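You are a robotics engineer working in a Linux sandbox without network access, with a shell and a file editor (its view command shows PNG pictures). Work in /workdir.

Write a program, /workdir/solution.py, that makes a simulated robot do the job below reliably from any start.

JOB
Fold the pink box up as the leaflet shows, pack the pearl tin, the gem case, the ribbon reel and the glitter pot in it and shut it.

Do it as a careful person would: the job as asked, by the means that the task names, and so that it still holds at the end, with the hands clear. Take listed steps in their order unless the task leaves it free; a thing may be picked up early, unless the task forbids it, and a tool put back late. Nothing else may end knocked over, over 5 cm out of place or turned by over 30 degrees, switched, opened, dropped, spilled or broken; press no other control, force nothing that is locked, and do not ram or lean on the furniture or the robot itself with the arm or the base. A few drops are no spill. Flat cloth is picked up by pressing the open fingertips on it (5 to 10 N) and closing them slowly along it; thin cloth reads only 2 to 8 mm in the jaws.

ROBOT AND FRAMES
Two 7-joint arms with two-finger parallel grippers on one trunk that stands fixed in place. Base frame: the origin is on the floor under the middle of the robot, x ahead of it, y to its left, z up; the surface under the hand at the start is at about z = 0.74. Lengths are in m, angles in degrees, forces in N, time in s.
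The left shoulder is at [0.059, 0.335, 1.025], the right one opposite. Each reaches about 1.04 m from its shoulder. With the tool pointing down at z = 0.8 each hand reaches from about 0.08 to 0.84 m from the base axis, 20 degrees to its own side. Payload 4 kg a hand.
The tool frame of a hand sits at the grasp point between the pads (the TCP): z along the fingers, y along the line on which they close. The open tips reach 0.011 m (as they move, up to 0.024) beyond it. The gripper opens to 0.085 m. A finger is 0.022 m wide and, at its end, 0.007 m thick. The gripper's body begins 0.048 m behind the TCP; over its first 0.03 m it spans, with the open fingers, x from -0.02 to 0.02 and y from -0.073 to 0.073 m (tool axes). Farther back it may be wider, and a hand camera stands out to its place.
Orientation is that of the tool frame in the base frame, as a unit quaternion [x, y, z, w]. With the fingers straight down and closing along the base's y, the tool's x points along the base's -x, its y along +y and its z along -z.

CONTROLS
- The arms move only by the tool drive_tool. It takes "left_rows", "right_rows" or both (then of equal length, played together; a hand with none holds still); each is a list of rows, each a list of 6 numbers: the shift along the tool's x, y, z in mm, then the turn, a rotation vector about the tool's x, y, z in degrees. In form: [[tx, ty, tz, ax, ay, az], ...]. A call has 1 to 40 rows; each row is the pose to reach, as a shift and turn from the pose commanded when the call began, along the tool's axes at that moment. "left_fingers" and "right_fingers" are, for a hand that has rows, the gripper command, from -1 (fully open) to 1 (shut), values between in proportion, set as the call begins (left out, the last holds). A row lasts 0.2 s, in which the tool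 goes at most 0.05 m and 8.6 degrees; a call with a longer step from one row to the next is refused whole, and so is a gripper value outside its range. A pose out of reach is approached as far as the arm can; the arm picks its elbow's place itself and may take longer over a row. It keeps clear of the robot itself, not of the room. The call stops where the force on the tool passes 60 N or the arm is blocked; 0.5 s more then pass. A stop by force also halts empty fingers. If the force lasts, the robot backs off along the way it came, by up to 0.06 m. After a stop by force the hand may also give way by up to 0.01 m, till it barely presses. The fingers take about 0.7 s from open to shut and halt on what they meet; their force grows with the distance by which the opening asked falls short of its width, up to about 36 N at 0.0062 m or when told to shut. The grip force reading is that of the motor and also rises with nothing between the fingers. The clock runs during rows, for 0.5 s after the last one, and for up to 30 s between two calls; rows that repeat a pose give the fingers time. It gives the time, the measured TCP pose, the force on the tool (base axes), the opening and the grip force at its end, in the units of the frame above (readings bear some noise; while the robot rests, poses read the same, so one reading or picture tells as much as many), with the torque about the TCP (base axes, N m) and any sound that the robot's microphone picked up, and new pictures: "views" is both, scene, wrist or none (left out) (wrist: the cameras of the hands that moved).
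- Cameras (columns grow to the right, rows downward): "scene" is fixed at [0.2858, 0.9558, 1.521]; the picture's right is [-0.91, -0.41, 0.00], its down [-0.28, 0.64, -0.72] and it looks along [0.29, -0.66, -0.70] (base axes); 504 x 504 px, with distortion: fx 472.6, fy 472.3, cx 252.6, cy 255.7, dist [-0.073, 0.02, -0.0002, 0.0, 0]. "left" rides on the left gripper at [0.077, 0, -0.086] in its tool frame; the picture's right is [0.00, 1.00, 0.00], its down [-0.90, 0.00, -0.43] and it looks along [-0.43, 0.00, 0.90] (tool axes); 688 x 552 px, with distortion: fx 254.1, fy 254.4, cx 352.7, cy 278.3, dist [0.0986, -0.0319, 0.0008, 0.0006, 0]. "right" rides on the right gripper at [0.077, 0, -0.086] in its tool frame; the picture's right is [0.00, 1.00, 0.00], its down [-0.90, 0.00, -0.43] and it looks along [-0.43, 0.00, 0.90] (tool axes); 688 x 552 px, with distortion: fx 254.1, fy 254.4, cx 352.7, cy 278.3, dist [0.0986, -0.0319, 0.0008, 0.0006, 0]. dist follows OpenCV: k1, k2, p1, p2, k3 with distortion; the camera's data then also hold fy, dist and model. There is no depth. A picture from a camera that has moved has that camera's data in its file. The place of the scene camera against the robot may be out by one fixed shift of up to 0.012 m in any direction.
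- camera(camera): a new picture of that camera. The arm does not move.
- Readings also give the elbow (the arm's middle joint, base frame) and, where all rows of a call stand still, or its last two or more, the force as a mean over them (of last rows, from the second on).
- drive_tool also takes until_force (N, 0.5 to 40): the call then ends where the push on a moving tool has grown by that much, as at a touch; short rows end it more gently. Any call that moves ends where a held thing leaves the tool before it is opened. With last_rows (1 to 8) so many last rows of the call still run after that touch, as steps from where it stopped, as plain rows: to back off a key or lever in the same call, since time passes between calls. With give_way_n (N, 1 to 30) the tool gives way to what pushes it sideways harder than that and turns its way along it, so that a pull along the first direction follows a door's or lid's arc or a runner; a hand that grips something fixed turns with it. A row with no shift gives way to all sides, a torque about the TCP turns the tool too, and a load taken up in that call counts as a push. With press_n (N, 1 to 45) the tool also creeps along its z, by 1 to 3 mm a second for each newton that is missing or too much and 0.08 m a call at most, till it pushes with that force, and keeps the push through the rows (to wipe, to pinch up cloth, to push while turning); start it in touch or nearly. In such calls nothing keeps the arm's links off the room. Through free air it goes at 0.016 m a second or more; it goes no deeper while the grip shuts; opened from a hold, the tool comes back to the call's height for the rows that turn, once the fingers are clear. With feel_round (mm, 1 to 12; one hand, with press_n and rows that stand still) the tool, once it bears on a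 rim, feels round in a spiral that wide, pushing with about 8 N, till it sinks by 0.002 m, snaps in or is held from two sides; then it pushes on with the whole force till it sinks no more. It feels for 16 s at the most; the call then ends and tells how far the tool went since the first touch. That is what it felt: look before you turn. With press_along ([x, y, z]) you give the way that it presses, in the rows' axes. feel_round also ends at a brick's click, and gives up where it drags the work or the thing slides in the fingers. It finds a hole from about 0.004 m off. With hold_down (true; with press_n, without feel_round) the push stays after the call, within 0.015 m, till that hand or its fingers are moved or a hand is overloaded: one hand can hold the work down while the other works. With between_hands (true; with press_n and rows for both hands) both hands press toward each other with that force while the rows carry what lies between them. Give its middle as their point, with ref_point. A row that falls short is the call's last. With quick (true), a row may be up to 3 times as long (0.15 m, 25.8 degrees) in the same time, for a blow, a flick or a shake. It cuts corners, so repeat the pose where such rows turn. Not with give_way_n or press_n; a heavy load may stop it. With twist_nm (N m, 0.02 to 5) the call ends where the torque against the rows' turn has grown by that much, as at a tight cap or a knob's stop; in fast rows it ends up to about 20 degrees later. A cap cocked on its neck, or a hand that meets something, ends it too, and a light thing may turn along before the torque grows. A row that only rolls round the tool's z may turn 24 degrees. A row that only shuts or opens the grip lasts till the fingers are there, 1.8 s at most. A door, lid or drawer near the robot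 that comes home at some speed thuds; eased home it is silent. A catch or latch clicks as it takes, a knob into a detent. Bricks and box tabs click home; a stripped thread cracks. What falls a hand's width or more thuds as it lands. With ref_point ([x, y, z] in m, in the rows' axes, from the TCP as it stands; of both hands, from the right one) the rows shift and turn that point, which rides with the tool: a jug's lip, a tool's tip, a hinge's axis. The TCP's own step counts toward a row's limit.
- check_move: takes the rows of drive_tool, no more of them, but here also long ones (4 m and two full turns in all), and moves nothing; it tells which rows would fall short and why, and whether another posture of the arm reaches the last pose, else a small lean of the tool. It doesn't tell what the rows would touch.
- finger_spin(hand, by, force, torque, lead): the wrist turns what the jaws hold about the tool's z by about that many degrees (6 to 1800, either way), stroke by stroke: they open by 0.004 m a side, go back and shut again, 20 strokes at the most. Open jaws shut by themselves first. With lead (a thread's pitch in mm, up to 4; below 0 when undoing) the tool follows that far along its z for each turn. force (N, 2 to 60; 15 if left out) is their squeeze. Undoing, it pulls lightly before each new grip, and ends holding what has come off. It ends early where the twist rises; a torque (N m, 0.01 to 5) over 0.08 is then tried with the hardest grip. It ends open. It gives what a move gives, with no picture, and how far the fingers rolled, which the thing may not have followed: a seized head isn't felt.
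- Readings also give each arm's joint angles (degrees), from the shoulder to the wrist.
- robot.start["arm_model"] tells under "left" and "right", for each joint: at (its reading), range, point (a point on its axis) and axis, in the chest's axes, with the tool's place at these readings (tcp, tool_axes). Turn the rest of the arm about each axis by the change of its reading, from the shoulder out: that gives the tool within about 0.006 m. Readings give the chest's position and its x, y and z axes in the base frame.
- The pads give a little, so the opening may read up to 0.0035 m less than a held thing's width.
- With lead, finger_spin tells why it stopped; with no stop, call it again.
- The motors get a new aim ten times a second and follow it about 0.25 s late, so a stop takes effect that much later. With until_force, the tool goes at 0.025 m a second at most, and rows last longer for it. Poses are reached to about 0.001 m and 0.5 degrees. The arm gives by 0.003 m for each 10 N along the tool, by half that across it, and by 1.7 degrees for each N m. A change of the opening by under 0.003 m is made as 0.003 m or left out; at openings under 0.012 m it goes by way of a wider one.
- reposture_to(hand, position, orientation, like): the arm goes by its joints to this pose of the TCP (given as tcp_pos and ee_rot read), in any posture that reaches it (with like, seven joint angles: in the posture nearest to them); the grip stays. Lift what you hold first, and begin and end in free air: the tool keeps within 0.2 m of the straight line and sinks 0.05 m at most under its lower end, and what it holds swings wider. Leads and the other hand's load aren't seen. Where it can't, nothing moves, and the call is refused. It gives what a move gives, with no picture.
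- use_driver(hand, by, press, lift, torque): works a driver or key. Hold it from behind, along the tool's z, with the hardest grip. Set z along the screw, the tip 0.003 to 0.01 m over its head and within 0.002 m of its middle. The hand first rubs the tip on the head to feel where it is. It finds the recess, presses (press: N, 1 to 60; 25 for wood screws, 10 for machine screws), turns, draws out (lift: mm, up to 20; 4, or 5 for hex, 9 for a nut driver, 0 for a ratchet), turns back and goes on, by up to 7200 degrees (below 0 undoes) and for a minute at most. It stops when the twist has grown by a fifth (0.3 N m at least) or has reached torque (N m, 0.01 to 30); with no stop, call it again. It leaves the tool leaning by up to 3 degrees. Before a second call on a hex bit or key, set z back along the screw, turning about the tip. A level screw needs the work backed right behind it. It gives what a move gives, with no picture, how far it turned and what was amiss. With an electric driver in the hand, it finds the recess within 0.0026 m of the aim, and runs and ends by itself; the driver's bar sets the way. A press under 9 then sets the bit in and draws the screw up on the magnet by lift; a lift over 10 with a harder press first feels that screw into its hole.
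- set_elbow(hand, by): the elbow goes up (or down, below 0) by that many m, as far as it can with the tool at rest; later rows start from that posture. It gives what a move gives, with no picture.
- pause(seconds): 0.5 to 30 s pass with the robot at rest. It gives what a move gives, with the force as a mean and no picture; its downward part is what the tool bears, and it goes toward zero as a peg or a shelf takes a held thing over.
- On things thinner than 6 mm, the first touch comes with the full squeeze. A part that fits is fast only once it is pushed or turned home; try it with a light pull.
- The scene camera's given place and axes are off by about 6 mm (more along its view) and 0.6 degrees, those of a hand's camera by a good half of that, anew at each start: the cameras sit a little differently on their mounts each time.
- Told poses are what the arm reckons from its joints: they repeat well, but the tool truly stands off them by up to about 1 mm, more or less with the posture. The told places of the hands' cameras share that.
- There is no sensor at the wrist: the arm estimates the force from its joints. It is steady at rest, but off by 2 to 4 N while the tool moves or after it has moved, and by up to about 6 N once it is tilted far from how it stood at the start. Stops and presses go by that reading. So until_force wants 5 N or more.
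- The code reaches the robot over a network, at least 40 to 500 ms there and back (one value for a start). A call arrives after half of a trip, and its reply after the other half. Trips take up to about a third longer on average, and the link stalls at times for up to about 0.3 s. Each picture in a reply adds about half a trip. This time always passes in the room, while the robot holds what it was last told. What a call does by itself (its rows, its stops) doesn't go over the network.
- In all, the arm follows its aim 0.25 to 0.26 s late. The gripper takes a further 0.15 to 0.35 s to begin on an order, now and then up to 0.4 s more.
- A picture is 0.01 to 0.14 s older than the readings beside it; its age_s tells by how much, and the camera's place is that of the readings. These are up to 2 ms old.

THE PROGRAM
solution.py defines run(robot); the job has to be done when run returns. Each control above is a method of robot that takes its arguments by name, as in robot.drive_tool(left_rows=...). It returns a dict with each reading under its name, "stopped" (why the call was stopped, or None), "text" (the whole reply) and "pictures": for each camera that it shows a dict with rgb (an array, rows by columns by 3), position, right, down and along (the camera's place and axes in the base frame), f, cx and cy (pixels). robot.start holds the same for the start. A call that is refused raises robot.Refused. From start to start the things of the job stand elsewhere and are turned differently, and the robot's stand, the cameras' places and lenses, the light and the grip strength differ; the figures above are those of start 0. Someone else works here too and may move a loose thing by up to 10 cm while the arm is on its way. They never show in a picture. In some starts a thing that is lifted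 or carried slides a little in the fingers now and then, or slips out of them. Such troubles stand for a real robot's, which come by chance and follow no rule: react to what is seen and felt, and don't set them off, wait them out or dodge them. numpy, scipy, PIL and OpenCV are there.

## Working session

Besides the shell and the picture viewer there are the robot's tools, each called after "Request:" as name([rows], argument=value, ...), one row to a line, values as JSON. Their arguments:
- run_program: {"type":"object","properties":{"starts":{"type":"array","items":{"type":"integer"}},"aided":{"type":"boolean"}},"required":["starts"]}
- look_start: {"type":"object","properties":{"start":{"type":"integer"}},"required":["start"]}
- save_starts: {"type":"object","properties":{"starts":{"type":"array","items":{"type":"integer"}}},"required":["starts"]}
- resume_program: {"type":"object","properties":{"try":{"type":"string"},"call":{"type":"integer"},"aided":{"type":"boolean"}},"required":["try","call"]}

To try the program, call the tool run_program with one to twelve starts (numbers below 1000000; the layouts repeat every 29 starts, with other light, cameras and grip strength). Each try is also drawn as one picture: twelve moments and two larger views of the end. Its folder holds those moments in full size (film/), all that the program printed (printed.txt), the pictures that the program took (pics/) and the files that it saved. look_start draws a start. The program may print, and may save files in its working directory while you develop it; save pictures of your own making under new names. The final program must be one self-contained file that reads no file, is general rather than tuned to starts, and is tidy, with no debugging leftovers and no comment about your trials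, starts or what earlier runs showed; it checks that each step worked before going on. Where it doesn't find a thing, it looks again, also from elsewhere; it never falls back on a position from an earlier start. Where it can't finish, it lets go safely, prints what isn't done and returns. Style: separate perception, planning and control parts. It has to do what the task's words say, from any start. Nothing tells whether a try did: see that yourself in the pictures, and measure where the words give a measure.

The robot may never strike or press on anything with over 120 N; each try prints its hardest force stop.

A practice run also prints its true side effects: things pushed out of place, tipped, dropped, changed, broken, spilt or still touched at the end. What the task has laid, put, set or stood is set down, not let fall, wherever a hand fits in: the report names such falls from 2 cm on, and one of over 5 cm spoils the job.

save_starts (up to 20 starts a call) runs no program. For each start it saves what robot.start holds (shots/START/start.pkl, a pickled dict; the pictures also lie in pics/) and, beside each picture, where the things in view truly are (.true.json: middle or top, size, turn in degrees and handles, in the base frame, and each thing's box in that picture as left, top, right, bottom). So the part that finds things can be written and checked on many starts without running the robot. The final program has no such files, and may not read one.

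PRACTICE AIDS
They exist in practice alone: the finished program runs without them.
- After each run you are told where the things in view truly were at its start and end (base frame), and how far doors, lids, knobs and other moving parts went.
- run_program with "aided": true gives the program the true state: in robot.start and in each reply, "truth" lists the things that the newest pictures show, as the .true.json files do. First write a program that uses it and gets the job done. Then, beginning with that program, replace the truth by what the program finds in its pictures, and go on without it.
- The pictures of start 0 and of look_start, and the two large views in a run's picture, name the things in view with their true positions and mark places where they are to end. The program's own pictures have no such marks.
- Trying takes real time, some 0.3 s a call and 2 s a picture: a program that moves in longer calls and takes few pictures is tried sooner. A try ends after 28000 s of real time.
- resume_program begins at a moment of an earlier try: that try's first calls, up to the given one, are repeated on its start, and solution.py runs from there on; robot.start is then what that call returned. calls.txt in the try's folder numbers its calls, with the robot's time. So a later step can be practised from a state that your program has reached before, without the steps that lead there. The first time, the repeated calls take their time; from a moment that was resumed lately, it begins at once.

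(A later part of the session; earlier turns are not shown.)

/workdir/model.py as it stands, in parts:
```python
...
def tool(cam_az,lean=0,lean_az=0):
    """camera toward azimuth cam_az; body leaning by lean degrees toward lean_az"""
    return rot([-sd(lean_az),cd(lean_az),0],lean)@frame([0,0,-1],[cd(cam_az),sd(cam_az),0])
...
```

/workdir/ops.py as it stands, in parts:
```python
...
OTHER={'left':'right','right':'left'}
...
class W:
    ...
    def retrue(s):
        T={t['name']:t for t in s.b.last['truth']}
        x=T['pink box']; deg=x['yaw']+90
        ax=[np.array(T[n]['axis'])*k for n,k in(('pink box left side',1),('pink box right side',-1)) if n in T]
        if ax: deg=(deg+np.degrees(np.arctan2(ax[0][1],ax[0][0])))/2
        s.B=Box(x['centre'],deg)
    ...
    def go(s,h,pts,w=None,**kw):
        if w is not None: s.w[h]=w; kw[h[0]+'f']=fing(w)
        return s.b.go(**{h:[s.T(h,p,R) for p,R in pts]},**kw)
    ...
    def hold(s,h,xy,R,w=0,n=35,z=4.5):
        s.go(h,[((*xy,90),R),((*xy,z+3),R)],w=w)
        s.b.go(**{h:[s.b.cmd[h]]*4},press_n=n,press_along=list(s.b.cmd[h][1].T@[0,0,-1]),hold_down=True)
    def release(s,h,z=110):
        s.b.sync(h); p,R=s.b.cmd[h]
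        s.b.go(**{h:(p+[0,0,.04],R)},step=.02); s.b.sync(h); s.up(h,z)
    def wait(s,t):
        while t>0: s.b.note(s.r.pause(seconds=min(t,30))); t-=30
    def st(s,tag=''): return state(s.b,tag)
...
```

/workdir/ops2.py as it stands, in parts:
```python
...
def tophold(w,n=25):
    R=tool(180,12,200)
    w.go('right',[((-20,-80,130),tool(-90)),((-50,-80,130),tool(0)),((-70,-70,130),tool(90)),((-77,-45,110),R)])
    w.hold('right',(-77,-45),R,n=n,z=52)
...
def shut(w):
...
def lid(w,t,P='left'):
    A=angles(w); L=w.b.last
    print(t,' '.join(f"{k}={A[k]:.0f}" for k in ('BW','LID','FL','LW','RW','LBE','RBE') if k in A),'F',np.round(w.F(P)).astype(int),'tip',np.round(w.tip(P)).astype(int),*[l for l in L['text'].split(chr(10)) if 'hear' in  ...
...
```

Request:
resume_program(try="040_start9", call=174, aided=true)

```text
start 9: the program ran to its end; ended at 458 s after 22 calls; force stops 0; side effects: none; picture: runs/041_start9/film.png
truly, at the start (base frame, m): pink box middle [0.382, 0.194, 0.741], turned -94.0 degrees; pearl tin middle [0.371, -0.152, 0.754], turned 153.0 degrees; pink box inside top [0.383, 0.194, 0.743], turned -94.0 degrees; gem case middle [0.296, -0.114, 0.754], turned 153.0 degrees; ribbon reel middle [0.409, -0.078, 0.754], turned 153.0 degrees; glitter pot middle [0.335, -0.039, 0.754], turned 153.0 degrees; pink box back wall middle [0.477, 0.187, 0.741], turned to -0.0 degrees (shut 90.0, open 0.0); pink box left back ear middle [0.484, 0.298, 0.741], turned to 0.0 degrees (shut 90.0, open 0.0); pink box lid middle [0.567, 0.181, 0.741], turned to 0.0 degrees (shut 90.0, open 0.0); pink box left lid wing middle [0.577, 0.281, 0.741], turned to 0.0 degrees (shut 90.0, open 0.0); pink box left side middle [0.389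, 0.304, 0.741], turned to 0.0 degrees (shut 90.0, open 0.0); pink box right back ear middle [0.469, 0.077, 0.741], turned to 0.0 degrees (shut 90.0, open 0.0); pink box right lid wing middle [0.564, 0.081, 0.741], turned to 0.0 degrees (shut 90.0, open 0.0); pink box lid flap middle [0.653, 0.175, 0.741], turned to 0.0 degrees (shut 90.0, open 0.0); pink box right side middle [0.374, 0.083, 0.741], turned to 0.0 degrees (shut 90.0, open 0.0); supplies tray middle [0.353, -0.096, 0.745], turned 153.0 degrees
truly, at the end (base frame, m): pink box middle [0.392, 0.146, 0.742], turned -97.0 degrees; pearl tin middle [0.371, -0.152, 0.754], turned 153.0 degrees; pink box inside top [0.393, 0.146, 0.743], turned -97.0 degrees; gem case middle [0.296, -0.114, 0.754], turned 153.0 degrees; ribbon reel middle [0.409, -0.078, 0.754], turned 153.0 degrees; glitter pot middle [0.335, -0.039, 0.754], turned 153.0 degrees; pink box wall top middle [0.323, 0.154, 0.79], turned to 86.8 degrees (shut 90.0, open 0.0); pink box inner wall middle [0.327, 0.154, 0.766], turned to 92.3 degrees (shut 90.0, open 0.0); pink box front wall middle [0.32, 0.155, 0.766], turned to 89.4 degrees (shut 90.0, open 0.0); pink box left side middle [0.402, 0.231, 0.766], turned to 91.4 degrees (shut 90.0, open 0.0); pink box right side middle [0.381, 0.061, 0.766], turned to 91.5 degrees (shut 90.0, open 0.0); pink box left back ear middle [0.464, 0.196, 0.765], turned to 95.5 degrees (shut 90.0, open 0.0); pink box right back ear middle [0.449, 0.079, 0.765], turned to 96.9 degrees (shut 90.0, open 0.0); pink box back wall middle [0.487, 0.134, 0.742], turned to -0.6 degrees (shut 90.0, open 0.0); pink box left lid wing middle [0.58, 0.205, 0.782], turned to 89.3 degrees (shut 90.0, open 0.0); pink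 box lid middle [0.573, 0.123, 0.764], turned to 19.8 degrees (shut 90.0, open 0.0)
truly, parts that move: pink box back wall turns from 90 (shut) to 0 (open) degrees: -0 at the start, -0.6 to 12.6 on the way, -0.6 at the end; pink box left back ear turns from 90 (shut) to 0 (open) degrees: 0 at the start, 0 to 160.9 on the way, 95.5 at the end; pink box lid turns from 90 (shut) to 0 (open) degrees: 0 at the start, 0 to 40.8 on the way, 19.8 at the end; pink box left lid wing turns from 90 (shut) to 0 (open) degrees: 0 at the start, 0 to 89.4 on the way, 89.3 at the end; pink box left side turns from 90 (shut) to 0 (open) degrees: 0 at the start, 0 to 91.6 on the way, 91.4 at the end; pink box right back ear turns from 90 (shut) to 0 (open) degrees: 0 at the start, 0 to 161.8 on the way, 96.9 at the end; pink box right lid wing turns from 90 (shut) to 0 (open) degrees: 0 at the start, 0 to 88 on the way, 87.9 at the end; pink box lid flap turns from 90 (shut) to 0 (open) degrees: 0 at the start, 0 to 172 on the way, 103.4 at the end
edge -0.3 [8. 2. 2.]
one BW=12 LID=13 FL=105 LW=89 RW=88 RBE=97 F [3 1 0] tip [249   2  66]
free BW=-0 LID=0 FL=104 LW=89 RW=88 RBE=97 F [-3  1  4] tip [270   1   0]
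30 BW=11 LID=24 FL=104 LW=89 RW=88 RBE=97 F [5 2 4] tip [238   1  84]
45 BW=13 LID=41 FL=104 LW=89 RW=88 RBE=97 F [1 1 2] tip [207   0 119]
up BW=-0 LID=20 LW=89 RW=88 LBE=96 RBE=97 F [0 1 1] tip [ 83   1 155]
20 BW=-0 LID=20 LW=89 RW=88 LBE=96 RBE=97 F [0 1 3] tip [ 47  31 148]
40 BW=-0 LID=20 LW=89 LBE=96 RBE=97 F [-1  1  0] tip [ 15  31 131]
55 BW=-0 LID=20 LW=89 LBE=96 RBE=97 F [-1  1  2] tip [ -3  31 111]
65 BW=-0 LID=20 LW=89 LBE=96 RBE=97 F [-1  1  2] tip [-13  32  95]
72 BW=-0 LID=20 LW=89 LBE=96 RBE=97 F [-1  0  2] tip [-17  32  83]
78 BW=-0 LID=20 LW=89 LBE=96 RBE=97 F [-2 -1  3] tip [-20  32  73]
84 BW=-0 LID=20 LW=89 LBE=96 RBE=97 F [-1  2  1] tip [-22  32  63]
90 BW=-0 LID=20 LW=89 LBE=96 RBE=97 F [-1  1  2] tip [-23  31  51]
press BW=-0 LID=20 LW=89 LBE=96 RBE=97 F [-2  0  2] tip [-23  31  47]
free BW=-0 LID=20 LW=89 RW=88 LBE=96 RBE=97 F [-2  2  1] tip [-23  31 202]
free BW=-1 LID=20 FL=103 LW=89 RW=88 LBE=96 RBE=97 F [-2  1  1] tip [-23  31 201]
```

```bash
cd /workdir; cat >> ops2.py <<'E'
def lidlift(w):
    P='left'; R0=tool(0,20,0); h=np.array([71.5,0,1.5]); g=np.array([195,82,14.])
    def at(a,pull=0):
        Q=rot([0,-1,0],a); return h+Q@(g-h+[pull,0,0]),Q@R0
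    w.go(P,[(g-R0[:,2]*90,R0),(g,R0)],w=40,step=.03)
    w.go(P,[(g,R0)]*4,w=0); lid(w,'grip'); print(w.b.last['left_grip_width'])
    w.go(P,[at(a,2) for a in range(5,56,5)],step=.015); lid(w,'lift')
    w.go(P,[at(a) for a in (45,35,27)],step=.015)
    c,R=at(27); w.go(P,[(c,R)]*3+[(c-R[:,2]*70,R)],w=40,step=.03); lid(w,'free')
    R=tool(0); L=181.2
    pt=lambda u,z:((71.5+u+11,0,z),R)
    w.go(P,[pt(L-20,170),pt(L+8,130),pt(L+8,45)],w=0,step=.03)
    arc=lambda a,d,m=1.5:pt(L*cd(a)-d,-m+L*sd(a))
    w.go(P,[arc(a,2,22) for a in range(20,56,5)],step=.015); lid(w,'55')
    back=lambda a,r:pt(r*cd(a)+1.5*sd(a),1.5+r*sd(a))
    w.go(P,[arc(a,3,24) for a in range(60,86,5)]+[arc(90,0,26)],step=.015); lid(w,'up')
E
cat > solution.py <<'E'
import sys; sys.path.insert(0,'/workdir')
from ops2 import *
def run(robot):
    w=W(robot); w.retrue()
    lidlift(w); shut(w); w.b.cam('left'); w.b.cam('scene')
E
```

```text
(no output)
```

Request:
resume_program(try="040_start9", call=174, aided=true)

```text
start 9: the program ran to its end; ended at 455 s after 18 calls; force stops 0; side effects: none; picture: runs/042_start9/film.png
truly, at the start (base frame, m): pink box middle [0.382, 0.194, 0.741], turned -94.0 degrees; pearl tin middle [0.371, -0.152, 0.754], turned 153.0 degrees; pink box inside top [0.383, 0.194, 0.743], turned -94.0 degrees; gem case middle [0.296, -0.114, 0.754], turned 153.0 degrees; ribbon reel middle [0.409, -0.078, 0.754], turned 153.0 degrees; glitter pot middle [0.335, -0.039, 0.754], turned 153.0 degrees; pink box back wall middle [0.477, 0.187, 0.741], turned to -0.0 degrees (shut 90.0, open 0.0); pink box left back ear middle [0.484, 0.298, 0.741], turned to 0.0 degrees (shut 90.0, open 0.0); pink box lid middle [0.567, 0.181, 0.741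], turned to 0.0 degrees (shut 90.0, open 0.0); pink box left lid wing middle [0.577, 0.281, 0.741], turned to 0.0 degrees (shut 90.0, open 0.0); pink box left side middle [0.389, 0.304, 0.741], turned to 0.0 degrees (shut 90.0, open 0.0); pink box right back ear middle [0.469, 0.077, 0.741], turned to 0.0 degrees (shut 90.0, open 0.0); pink box right lid wing middle [0.564, 0.081, 0.741], turned to 0.0 degrees (shut 90.0, open 0.0); pink box lid flap middle [0.653, 0.175, 0.741], turned to 0.0 degrees (shut 90.0, open 0.0); pink box right side middle [0.374, 0.083, 0.741], turned to 0.0 degrees (shut 90.0, open 0.0); supplies tray middle [0.353, -0.096, 0.745], turned 153.0 degrees
truly, at the end (base frame, m): pink box middle [0.392, 0.146, 0.741], turned -97.0 degrees; pearl tin middle [0.371, -0.152, 0.754], turned 153.0 degrees; pink box inside top [0.393, 0.146, 0.743], turned -97.0 degrees; gem case middle [0.296, -0.114, 0.754], turned 153.0 degrees; ribbon reel middle [0.409, -0.078, 0.754], turned 153.0 degrees; glitter pot middle [0.335, -0.039, 0.754], turned 153.0 degrees; pink box wall top middle [0.324, 0.155, 0.79], turned to 86.8 degrees (shut 90.0, open 0.0); pink box lid flap middle [0.543, 0.128, 0.896], turned to 103.4 degrees (shut 90.0, open 0.0); pink box inner wall middle [0.327, 0.154, 0.766], turned to 92.3 degrees (shut 90.0, open 0.0); pink box front wall middle [0.32, 0.155, 0.766], turned to 89.4 degrees (shut 90.0, open 0.0); pink box right side middle [0.381, 0.06, 0.766], turned to 89.1 degrees (shut 90.0, open 0.0); pink box left lid wing middle [0.526, 0.213, 0.844], turned to 89.3 degrees (shut 90.0, open 0.0); pink box lid middle [0.53, 0.129, 0.832], turned to 18.0 degrees (shut 90.0, open 0.0); pink box right lid wing middle [0.505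, 0.046, 0.844], turned to 78.9 degrees (shut 90.0, open 0.0); pink box right back ear middle [0.449, 0.079, 0.766], turned to 96.9 degrees (shut 90.0, open 0.0); pink box left side middle [0.402, 0.232, 0.766], turned to 91.4 degrees (shut 90.0, open 0.0)
truly, parts that move: pink box back wall turns from 90 (shut) to 0 (open) degrees: -0 at the start, -0 to 90.7 on the way, 42.8 at the end; pink box left back ear turns from 90 (shut) to 0 (open) degrees: 0 at the start, 0 to 112.2 on the way, 95.5 at the end; pink box lid turns from 90 (shut) to 0 (open) degrees: 0 at the start, -0.5 to 41.3 on the way, 18 at the end; pink box left lid wing turns from 90 (shut) to 0 (open) degrees: 0 at the start, 0 to 90.3 on the way, 89.3 at the end; pink box left side turns from 90 (shut) to 0 (open) degrees: 0 at the start, 0 to 91.5 on the way, 91.4 at the end; pink box right back ear turns from 90 (shut) to 0 (open) degrees: 0 at the start, 0 to 96.9 on the way, 96.9 at the end; pink box right lid wing turns from 90 (shut) to 0 (open) degrees: 0 at the start, 0 to 87.9 on the way, 78.9 at the end; pink box lid flap turns from 90 (shut) to 0 (open) degrees: 0 at the start, 0 to 103.6 on the way, 103.4 at the end
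grip BW=-0 LID=0 FL=104 LW=90 LBE=96 RBE=97 F [-1  1  1] tip [196  83  14]
0.0031
lift BW=46 LID=7 FL=104 LW=90 LBE=96 RBE=97 F [4 5 2] tip [136  84 113]
free LID=-0 FL=104 LW=89 LBE=96 RBE=97 F [-2  1  2] tip [168  83 139]
55 LID=11 FL=104 LW=89 RW=88 RBE=97 F [0 1 0] tip [185   0 126]
up BW=83 LID=10 FL=104 LW=89 RW=88 RBE=97 F [-1  1  1] tip [ 83   1 155]
20 BW=91 LID=18 FL=104 LW=89 RW=88 LBE=95 F [0 1 2] tip [ 48  32 148]
40 BW=91 LID=38 FL=104 LW=89 RW=88 LBE=95 F [0 0 3] tip [ 16  31 131]
t=445.8 left p=[0.4085 0.1739 0.8904] err=[14.1 -0.2 16.1] aerr=2.0 F=[14.9, -0.4, 28.3] w=0.0 q=[ 21  21  -5 114   3  44 -19]
55 LID=41 FL=104 LW=89 RW=86 LBE=100 F [15  2 28] tip [ 12  32 126]
t=446.8 left p=[0.4079 0.1741 0.889 ] err=[13.5 -0.  18.7] aerr=1.9 F=[12.1, 0.9, 35.7] w=0.0 q=[ 21  21  -5 114   3  44 -19]
press LID=41 FL=104 LW=89 RW=80 LBE=110 F [12  3 36] tip [ 11  32 125]
free BW=43 FL=103 RW=79 LBE=96 RBE=97 F [-2  1  1] tip [ -3  32 261]
free LID=18 FL=103 LW=89 RW=79 RBE=97 F [-1  1  0] tip [ -2  32 260]
```

```bash
cd /workdir; cat >> ops2.py <<'E'
def rewing(w,s,top=175,dwell=15,r=27):
    P='left' if s>0 else 'right'; H=OTHER[P]; az=s*90
    o=np.array([cd(az),sd(az),0]); h=np.array([200,s*82,0.]); R=tool(az)
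    pt=lambda u,z:(h+o*(u+11)+[0,0,z],R)
    w.go(P,[pt(15,110)])
    w.hold(H,(200,-s*25),tool(-s*90,15,-s*90))
    over=lambda a:pt(r*cd(a)-2*sd(a),1.5+r*sd(a)+.5*cd(a))
    A=list(range(100,top,10))+[top]
    w.go(P,[pt(15,r+4),pt(3,r+4)]+[over(a) for a in A],step=.02); w.st('over')
    w.wait(dwell)
    w.go(P,[over(a) for a in A[::-1][1:]]+[pt(12,r+4),pt(18,110)],step=.03); w.st('free')
    w.release(H)
E
cat > solution.py <<'E'
import sys; sys.path.insert(0,'/workdir')
from ops2 import *
def run(robot):
    w=W(robot); w.retrue()
    w.release('right'); w.go('right',[((0,-100,130),tool(90)),((60,-100,130),tool(0)),((150,-100,130),tool(-90))])
    w.go('left',[((200,110,120),tool(90))])
    rewing(w,1); w.retrue(); rewing(w,-1); w.retrue()
    w.go('left',[((200,80,130),tool(0))])
    tophold(w); lidlift(w); shut(w); w.b.cam('left'); w.b.cam('scene')
E
```

```text
(no output)
```

Request:
resume_program(try="040_start9", call=174, aided=true)

```text
start 9: the program ran to its end; ended at 558 s after 49 calls; force stops 0; side effects: none; picture: runs/043_start9/film.png
truly, at the start (base frame, m): pink box middle [0.382, 0.194, 0.741], turned -94.0 degrees; pearl tin middle [0.371, -0.152, 0.754], turned 153.0 degrees; pink box inside top [0.383, 0.194, 0.743], turned -94.0 degrees; gem case middle [0.296, -0.114, 0.754], turned 153.0 degrees; ribbon reel middle [0.409, -0.078, 0.754], turned 153.0 degrees; glitter pot middle [0.335, -0.039, 0.754], turned 153.0 degrees; pink box back wall middle [0.477, 0.187, 0.741], turned to -0.0 degrees (shut 90.0, open 0.0); pink box left back ear middle [0.484, 0.298, 0.741], turned to 0.0 degrees (shut 90.0, open 0.0); pink box lid middle [0.567, 0.181, 0.741], turned to 0.0 degrees (shut 90.0, open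 0.0); pink box left lid wing middle [0.577, 0.281, 0.741], turned to 0.0 degrees (shut 90.0, open 0.0); pink box left side middle [0.389, 0.304, 0.741], turned to 0.0 degrees (shut 90.0, open 0.0); pink box right back ear middle [0.469, 0.077, 0.741], turned to 0.0 degrees (shut 90.0, open 0.0); pink box right lid wing middle [0.564, 0.081, 0.741], turned to 0.0 degrees (shut 90.0, open 0.0); pink box lid flap middle [0.653, 0.175, 0.741], turned to 0.0 degrees (shut 90.0, open 0.0); pink box right side middle [0.374, 0.083, 0.741], turned to 0.0 degrees (shut 90.0, open 0.0); supplies tray middle [0.353, -0.096, 0.745], turned 153.0 degrees
truly, at the end (base frame, m): pink box middle [0.393, 0.146, 0.741], turned -97.0 degrees; pearl tin middle [0.371, -0.152, 0.754], turned 153.0 degrees; pink box inside top [0.395, 0.146, 0.743], turned -97.0 degrees; gem case middle [0.296, -0.114, 0.754], turned 153.0 degrees; ribbon reel middle [0.409, -0.078, 0.754], turned 153.0 degrees; glitter pot middle [0.335, -0.039, 0.754], turned 153.0 degrees; pink box wall top middle [0.325, 0.155, 0.79], turned to 86.8 degrees (shut 90.0, open 0.0); pink box inner wall middle [0.329, 0.154, 0.766], turned to 92.3 degrees (shut 90.0, open 0.0); pink box front wall middle [0.322, 0.155, 0.766], turned to 89.4 degrees (shut 90.0, open 0.0); pink box left side middle [0.404, 0.231, 0.766], turned to 91.3 degrees (shut 90.0, open 0.0); pink box right side middle [0.382, 0.061, 0.766], turned to 91.3 degrees (shut 90.0, open 0.0); pink box left back ear middle [0.466, 0.196, 0.765], turned to 95.4 degrees (shut 90.0, open 0.0); pink box right back ear middle [0.45, 0.079, 0.765], turned to 96.8 degrees (shut 90.0, open 0.0); pink box left lid wing middle [0.559, 0.207, 0.813], turned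 to 90.3 degrees (shut 90.0, open 0.0); pink box lid flap middle [0.59, 0.12, 0.854], turned to 103.4 degrees (shut 90.0, open 0.0); pink box back wall middle [0.488, 0.134, 0.747], turned to 12.8 degrees (shut 90.0, open 0.0)
truly, parts that move: pink box back wall turns from 90 (shut) to 0 (open) degrees: -0 at the start, -0.4 to 45.8 on the way, 12.8 at the end; pink box left back ear turns from 90 (shut) to 0 (open) degrees: 0 at the start, 0 to 95.5 on the way, 95.4 at the end; pink box lid turns from 90 (shut) to 0 (open) degrees: 0 at the start, -0.5 to 73.4 on the way, 30.8 at the end; pink box left lid wing turns from 90 (shut) to 0 (open) degrees: 0 at the start, 0 to 172 on the way, 90.3 at the end; pink box left side turns from 90 (shut) to 0 (open) degrees: 0 at the start, 0 to 91.5 on the way, 91.3 at the end; pink box right back ear turns from 90 (shut) to 0 (open) degrees: 0 at the start, 0 to 96.9 on the way, 96.8 at the end; pink box right lid wing turns from 90 (shut) to 0 (open) degrees: 0 at the start, 0 to 172 on the way, 103.3 at the end; pink box lid flap turns from 90 (shut) to 0 (open) degrees: 0 at the start, 0 to 103.6 on the way, 103.4 at the end
## over LS=92 RS=92 IW=92 LBE=96 RBE=97 LW=172 RW=88 FL=104 ([0.395, 0.146], -8.0, 0) F [-3  4  7] [-11  -9  33]
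## free LS=91 RS=92 IW=92 LBE=96 RBE=97 LW=104 RW=88 FL=104 ([0.395, 0.146], -8.0, 0) F [0 1 1] [-10  -9  33]
t=463.5 right p=[0.5867 0.0858 0.7812] err=[ -2.6  -2.1 -26.4] aerr=0.7 F=[0.1, -0.9, -0.1] w=0.0 q=[  31   57   -5   66  -10   47 -125]
## over LS=91 RS=92 IW=92 LBE=96 RBE=97 LW=104 RW=172 FL=104 ([0.395, 0.146], -8.0, 0) F [-11   6  35] [-2 -3  4]
## free LS=91 RS=91 IW=92 LBE=96 RBE=97 LW=104 RW=104 FL=104 ([0.395, 0.146], -8.0, 0) F [-10   6  34] [0 0 0]
t=495.6 left p=[0.5964 0.1495 0.7874] err=[ -0.9   0.6 -20.6] aerr=0.3 F=[-0.3, 1.4, 0.5] w=0.0 q=[ 16  50   9  82 -28  52 -73]
grip BW=-0 LID=0 FL=104 LW=90 LBE=95 RBE=97 F [-1  2  1] tip [195  82  15]
0.0029
lift BW=46 LID=7 FL=104 LW=90 LBE=95 RBE=97 F [5 1 2] tip [135  83 114]
free LID=-0 FL=104 LW=90 LBE=95 RBE=97 F [0 0 1] tip [166  82 139]
55 LID=54 FL=104 LW=90 RW=104 RBE=97 F [1 2 4] tip [187   2 130]
up LID=73 FL=104 LW=90 RW=103 RBE=97 F [0 2 1] tip [ 82   0 155]
20 LID=31 FL=104 LW=90 LBE=95 RBE=97 F [-1  0  3] tip [ 48  30 147]
40 BW=13 LID=31 LW=90 LBE=95 RBE=97 F [-1  1  2] tip [ 16  30 130]
55 BW=13 LID=31 LW=90 LBE=95 RBE=97 F [-1  1  1] tip [ -3  30 111]
65 BW=13 LID=31 LW=90 LBE=95 RBE=97 F [0 1 2] tip [-12  30  95]
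72 BW=13 LID=31 LW=90 LBE=95 RBE=97 F [0 1 2] tip [-17  30  83]
78 BW=13 LID=31 LW=90 LBE=95 RBE=97 F [-1  1  2] tip [-20  29  72]
84 BW=13 LID=31 LW=90 LBE=95 RBE=97 F [-2  1  2] tip [-22  30  62]
90 BW=13 LID=31 LW=90 LBE=95 RBE=97 F [-2  1  2] tip [-22  30  51]
press BW=13 LID=31 LW=90 LBE=95 RBE=97 F [-1  0  2] tip [-23  30  47]
free BW=13 RW=103 LBE=95 RBE=97 F [-1  2  0] tip [-23  30 201]
free BW=13 FL=103 LW=90 LBE=95 RBE=97 F [-1  2  0] tip [-23  30 201]
```

```bash
cd /workdir && ls && cat lib.py && cat model.py
```

```text
__pycache__
arm.py
cam.py
lib.py
model.py
ops.py
ops2.py
pics
runs
shots
solution.py
start0
summ.py
t1.py
tmp
import numpy as np
from scipy.spatial.transform import Rotation as Rot, Slerp
np.set_printoptions(precision=4,suppress=True,linewidth=160)
def unit(v):
    v=np.asarray(v,float); return v/np.linalg.norm(v)
def frame(z,x):
    z=unit(z); x=np.asarray(x,float); x=unit(x-z*(x@z))
    return np.column_stack([x,np.cross(z,x),z])
def rot(axis,deg): return Rot.from_rotvec(unit(axis)*np.radians(deg)).as_matrix()
class Bot:
    def __init__(s,robot):
        s.r=robot; s.last=robot.start; s.cmd={}
        s.truth={}; s.verbose=False
        for h in('left','right'): s.sync(h)
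        s.note(robot.start)
    def note(s,r):
        m=dict(s.last); m.update(r); s.last=m
        t=r.get('truth')
        if t:
            s.rawtruth=t
    def pose(s,h):
        return np.array(s.last[h+'_tcp_pos'],float),Rot.from_quat(s.last[h+'_ee_rot']).as_matrix()
    def sync(s,h): s.cmd[h]=s.pose(h)
    def interp(s,a,b,n):
        rv=Rot.from_matrix(b[1]@a[1].T).as_rotvec()
        return [(a[0]+(b[0]-a[0])*t,Rot.from_rotvec(rv*t).as_matrix()@a[1]) for t in np.arange(1,n+1)/n]
    def nsteps(s,a,b,step,turn):
        ang=np.degrees(Rot.from_matrix(b[1]@a[1].T).magnitude())
        return max(1,int(np.ceil(max(np.linalg.norm(b[0]-a[0])/step,ang/turn)-1e-9)))
    def rows(s,h,poses):
        p0,R0=s.cmd[h]
        return [[float(v) for v in np.r_[R0.T@(p-p0)*1000,Rot.from_matrix(R0.T@R).as_rotvec(degrees=True)]] for p,R in poses]
    def go(s,left=None,right=None,step=.04,turn=8,lf=None,rf=None,views=None,show=False,**kw):
        paths={h:(v if isinstance(v,list) else [v]) for h,v in(('left',left),('right',right)) if v is not None}
        n=max(len(v) for v in paths.values())
        for v in paths.values(): v+= [v[-1]]*(n-len(v))
        out={h:[] for h in paths}; cur={h:s.cmd[h] for h in paths}
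        for i in range(n):
            k=max(s.nsteps(cur[h],paths[h][i],step,turn) for h in paths)
            for h in paths:
                out[h]+=s.interp(cur[h],paths[h][i],k); cur[h]=paths[h][i]
        N=len(next(iter(out.values()))); i=0
        while i<N:
            j=min(N,i+40)
            for h in out:
                for q in range(i,j):
                    if np.degrees(Rot.from_matrix(s.cmd[h][1].T@out[h][q][1]).magnitude())>170: j=q;break
            a=dict(kw)
            for h in out: a[h+'_rows']=s.rows(h,out[h][i:j])
            if i==0:
                if lf is not None: a['left_fingers']=lf
                if rf is not None: a['right_fingers']=rf
            if views and j==N: a['views']=views
            r=s.r.drive_tool(**a); s.note(r)
            for h in out: s.cmd[h]=out[h][j-1]
            if show: print(r['text'])
            if 'short' in r['text']:
                print('SHORT',[l for l in r['text'].split(chr(10)) if 'short' in l])
                for h in out: s.sync(h)
            if r['stopped'] or 'press_n' in kw:
                if r['stopped']: print('STOPPED',r['stopped'])
                for h in out: s.sync(h)
                if r['stopped'] and 'held thing' in r['stopped']:
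                    import re
                    j=i+max(0,int(re.search(r'row (\d+)',r['stopped']).group(1))-2); lf=rf=None
                elif r['stopped']: break
            i=j
        for h in out:
            p,R=s.pose(h); e=p-s.cmd[h][0]
            ae=np.degrees(Rot.from_matrix(R.T@s.cmd[h][1]).magnitude())
            if s.verbose or np.linalg.norm(e)>.02 or ae>3: print(f"t={s.last['time']:.1f} {h} p={p} err={np.round(e*1000,1)} aerr={ae:.1f} F={s.last[h+'_ft_force']} w={s.last[h+'_grip_width']} q={np.round(s.last[h+'_joint angles']).astype(int)}")
        return r
    def cam(s,c):
        r=s.r.camera(camera=c); s.note(r); return r['pictures'][c]
CAM_P=np.array([.077,0,-.086]); 
def cam_pose(pos,along,down):
    """tool pose such that the hand camera stands at pos and looks along"""
    C=frame(along,down)  # x=down, y=?, z=along
    T=frame([-.43,0,.903],[-.903,0,-.43])
    R=C@T.T
    return np.asarray(pos)-R@CAM_P,R
DOWN=frame([0,0,-1],[-1,0,0])
SHORT={'front wall':'FW','left side':'LS','right side':'RS','back wall':'BW','wall top':'WT','inner wall':'IW','left front ear':'LFE','right front ear':'RFE','left back ear':'LBE','right back ear':'RBE','lid':'LID','left lid wing':'LW','right lid wing':'RW','lid flap':'FL'}
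def state(b,tag=''):
    T={t['name']:t for t in b.last.get('truth',[])}
    s=' '.join(f"{v}={T['pink box '+k]['now']:.0f}" for k,v in SHORT.items() if 'pink box '+k in T and abs(T['pink box '+k]['now'])>.5)
    x=T.get('pink box')
    print('##',tag,s,(x['centre'][:2],x['yaw']+90,x['tilt']) if x else None,'F',*[np.round(b.last[h+'_ft_force']).astype(int) for h in ('left','right')])
    return T
class Box:
    def __init__(s,c,deg):
        s.o=np.array([c[0],c[1],.74]); s.R=rot([0,0,1],deg); s.deg=deg
    def P(s,x,y,z): return s.o+s.R@np.array([x,y,z])/1000
    def V(s,*v): return s.R@np.array(v,float)
    def tip(s,xyz,z,x,L=.024):
        R=s.R@frame(z,x); return s.P(*xyz)-R[:,2]*L,R
    def loc(s,p): return s.R.T@(np.asarray(p)-s.o)*1000
def truebox(b):
    x=[t for t in b.last['truth'] if t['name']=='pink box'][0]
    return Box(x['centre'],x['yaw']+90)
def sd(a): return np.sin(np.radians(a))
def cd(a): return np.cos(np.radians(a))
"""offline geometry: box panels and gripper, mm, box frame"""
import numpy as np, cv2
from scipy.spatial import cKDTree, ConvexHull
from lib import rot,frame,unit,sd,cd
def mir(p): return p+[(x,-y) for x,y in p[::-1]]
SIDE=[(-68.2,86.5),(68.2,86.5),(68.2,135),(-68.2,135)]
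FE=[(-68.2,89.3),(-68.2,133.3),(-106.5,133.3),(-126.5,123.5),(-126.5,89.3)]
BE=[(68.2,89.3),(122.3,89.3),(122.3,123.5),(104,133.3),(68.2,133.3)]
WING=[(126,82),(245.5,82),(231,122),(170,122),(150,112),(139,104),(132,97),(127.5,89)]
def fl(p): return [(x,-y) for x,y in p[::-1]]
# name: parent, hinge point, axis, outline
PAN={'base':(None,None,None,mir([(-71.5,86.5),(71.5,86.5)])),
 'LS':('base',(0,86.5),(1,0,0),SIDE),'RS':('base',(0,-86.5),(-1,0,0),fl(SIDE)),
 'LFE':('LS',(-68.2,0),(0,1,0),FE),'RFE':('RS',(-68.2,0),(0,1,0),fl(FE)),
 'LBE':('LS',(68.2,0),(0,-1,0),BE),'RBE':('RS',(68.2,0),(0,-1,0),fl(BE)),
 'FW':('base',(-71.5,0),(0,1,0),mir([(-119.6,87.3),(-71.5,87.3)])),
 'WT':('FW',(-119.6,0),(0,1,0),mir([(-126.2,84),(-119.6,84)])),
 'IW':('WT',(-126.2,0),(0,1,0),mir([(-171.5,29.5),(-174.3,31.5),(-174.3,63.5),(-171.5,65.5),(-171.5,81),(-126.2,84)])),
 'BW':('base',(71.5,0),(0,-1,0),mir([(71.5,87.3),(119.5,87.3)])),
 'LID':('BW',(119.5,0),(0,-1,0),mir([(119.5,83),(252.7,83)])),
 'LW':('LID',(0,82),(1,0,0),WING),'RW':('LID',(0,-82),(-1,0,0),fl(WING)),
 'FL':('LID',(252.7,0),(0,-1,0),mir([(252.7,77),(292,65)]))}
def frames(A):
    F={'base':(np.eye(3),np.array([0,0,1.5]))}
    for n,(par,h,ax,_) in PAN.items():
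        if par is None: continue
        Rp,tp=F[par]; R=rot(ax,A.get(n,0)); h=np.array([*h,0.])
        F[n]=(Rp@R,Rp@(h-R@h)+tp)
    return F
def polydist(P,poly):
    a=np.array(poly,float); b=np.roll(a,-1,0); d=b-a
    t=np.clip(((P[:,None]-a)*d).sum(2)/(d*d).sum(1),0,1)
    D=np.linalg.norm(P[:,None]-a-t[...,None]*d,axis=2).min(1)
    c=((a[:,1]>P[:,None,1])!=(b[:,1]>P[:,None,1]))&(P[:,None,0]<a[:,0]+(P[:,None,1]-a[:,1])*d[:,0]/np.where(d[:,1]==0,1,d[:,1]))
    return np.where(c.sum(1)%2==1,-D,D)
def pandist(pts,A,names=None):
    F=frames(A); out={}
    for n in names or PAN:
        R,t=F[n]; q=(pts-t)@R
        a=polydist(q[:,:2],PAN[n][3]); z=np.abs(q[:,2])-1.5
        out[n]=float((np.hypot(np.maximum(a,0),np.maximum(z,0))+np.minimum(np.maximum(a,z),0)).min())
    return out
def reach(w): return -32.9+np.sqrt(57.15**2-(w/2-5.7)**2)
def hullpts(V,s):
    V=np.array(V,float); out=[]
    for tri in ConvexHull(V).simplices:
        a,b,c=V[tri]; n=int(max(np.linalg.norm(a-b),np.linalg.norm(a-c),np.linalg.norm(b-c))/s)+1
        for i in range(n+1):
            for j in range(n+1-i): out.append(a+(b-a)*i/n+(c-a)*j/n)
    out=np.array(out); _,i=np.unique(np.round(out/s*1.5),axis=0,return_index=True)
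    return np.vstack([out[i],V])
def bx(x,y,z): return [(a,b,c) for a in x for b in y for c in z]
_c={}
def grip(w):
    w=round(w)
    if w in _c: return _c[w]
    r=reach(w); h=w/2-(1 if w==0 else 0); P=[]
    P.append(hullpts(bx((-11,11),(h,h+6.3),(r-37.5,r)),2))
    P.append(hullpts([(s*x,h+y,r-d) for s in(-1,1) for x,y,d in((7,6.3,6.5),(7,10.5,6.5),(7,13,12),(7,13,42),(7,6.3,42))],2))
    P.append(hullpts([(s*x,h+y,r-d) for s in(-1,1) for x,y,d in((13.5,14,41),(13.5,33,48),(13.5,33,56),(13.5,22,58),(13.5,1,50),(13.5,1,41))],2))
    t=w/85; a=np.array([h+27,r-53]); b=np.array([58+9*t,-68-24*t])
    P.append(hullpts([(x,p[0]+6*cd(k),p[1]+6*sd(k)) for x in(-17,17) for p in(a,b) for k in range(0,360,45)],4))
    P.append(hullpts([(x,p[0]+6*cd(k),p[1]+6*sd(k)) for x in(-19.5,19.5) for p in((h+7,r-46),(12.7,-80)) for k in range(0,360,45)],4))
    P=np.vstack(P); P=np.vstack([P,P*[1,-1,1]])
    O=[hullpts(bx((-20,20),(-20,20),(-48,-60))+bx((-20,20),(-43,43),(-75,-100)),6),
       hullpts([(38*cd(k),38*sd(k),z) for k in range(0,360,30) for z in(-90,-165)],8),
       hullpts([(46*cd(k),46*sd(k),z) for k in range(0,360,30) for z in(-165,-340)],12),
       hullpts(bx((-53,-28),(-19,19),(-105,-146)),6),
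       hullpts(bx((60,100),(-20,20),(-78,-118)),6),
       hullpts(bx((40,82),(-45,45),(-160,-205)),8)]
    _c[w]=np.vstack([P]+O); return _c[w]
def hand(tip,R,w=0): return (grip(w)-[0,0,reach(w)])@R.T+np.asarray(tip,float)
def gap(a,b): return cKDTree(a).query(b)[0].min()
def near(pts,A,lim=8):
    low=pts[pts[:,2]<260]
    d={k:round(v,1) for k,v in pandist(low,A).items() if v<lim}
    if pts[:,2].min()<lim: d['table']=round(pts[:,2].min(),1)
    return d
def draw(A,hands,size=420,sc=.85,c=(30,0,110)):
    F=frames(A); ims=[]
    for ex,ey in(((1,0,0),(0,0,-1)),((0,-1,0),(0,0,-1)),((1,0,0),(0,-1,0))):
        im=np.full((size,size,3),255,np.uint8); M=np.array([ex,ey],float)*sc
        f=lambda p:np.round((p-c)@M.T+size/2).astype(np.int32)
        for H,col in zip(hands,((0,0,255),(0,150,0))):
            u=f(H); u=u[((u>=0)&(u<size)).all(1)]; im[u[:,1],u[:,0]]=col
        for n in PAN:
            R,t=F[n]; cv2.polylines(im,[f(np.c_[PAN[n][3],np.zeros(len(PAN[n][3]))]@R.T+t)],True,(255,0,80),1)
        ims.append(im)
    return np.hstack(ims)
def tool(cam_az,lean=0,lean_az=0):
    """camera toward azimuth cam_az; body leaning by lean degrees toward lean_az"""
    return rot([-sd(lean_az),cd(lean_az),0],lean)@frame([0,0,-1],[cd(cam_az),sd(cam_az),0])
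def touch(A,name,uv,R,w=0,side=-1):
    """tip place so that the hand just touches the panel's outer face, tip centre over flat point uv"""
    Rp,tp=frames(A)[name]; n=Rp[:,2]*side
    tip=Rp@np.array([*uv,0])+tp
    q=(hand(tip,R,w)-tp)@Rp; ins=polydist(q[:,:2],PAN[name][3])<=0
    if not ins.any(): return tip
    return tip+n*(1.5-(q[ins,2]*side).min())

def slide(A,name,p,u,R,w=0,far=60):
    """least shift of the tip from p along u that keeps the hand on the outer side of the panel"""
    Rp,tp=frames(A)[name]; H=hand(p,R,w); H=H[np.linalg.norm(H-p,axis=1)<130]
    q=(H-tp)@Rp; v=np.asarray(u)@Rp
    d=(-1.5-q[:,2])/v[2]; hit=q[:,:2]+d[:,None]*v[:2]
    ok=(polydist(hit,PAN[name][3])<=0)&(d<far)
    return p+np.asarray(u)*d[ok].max()
```

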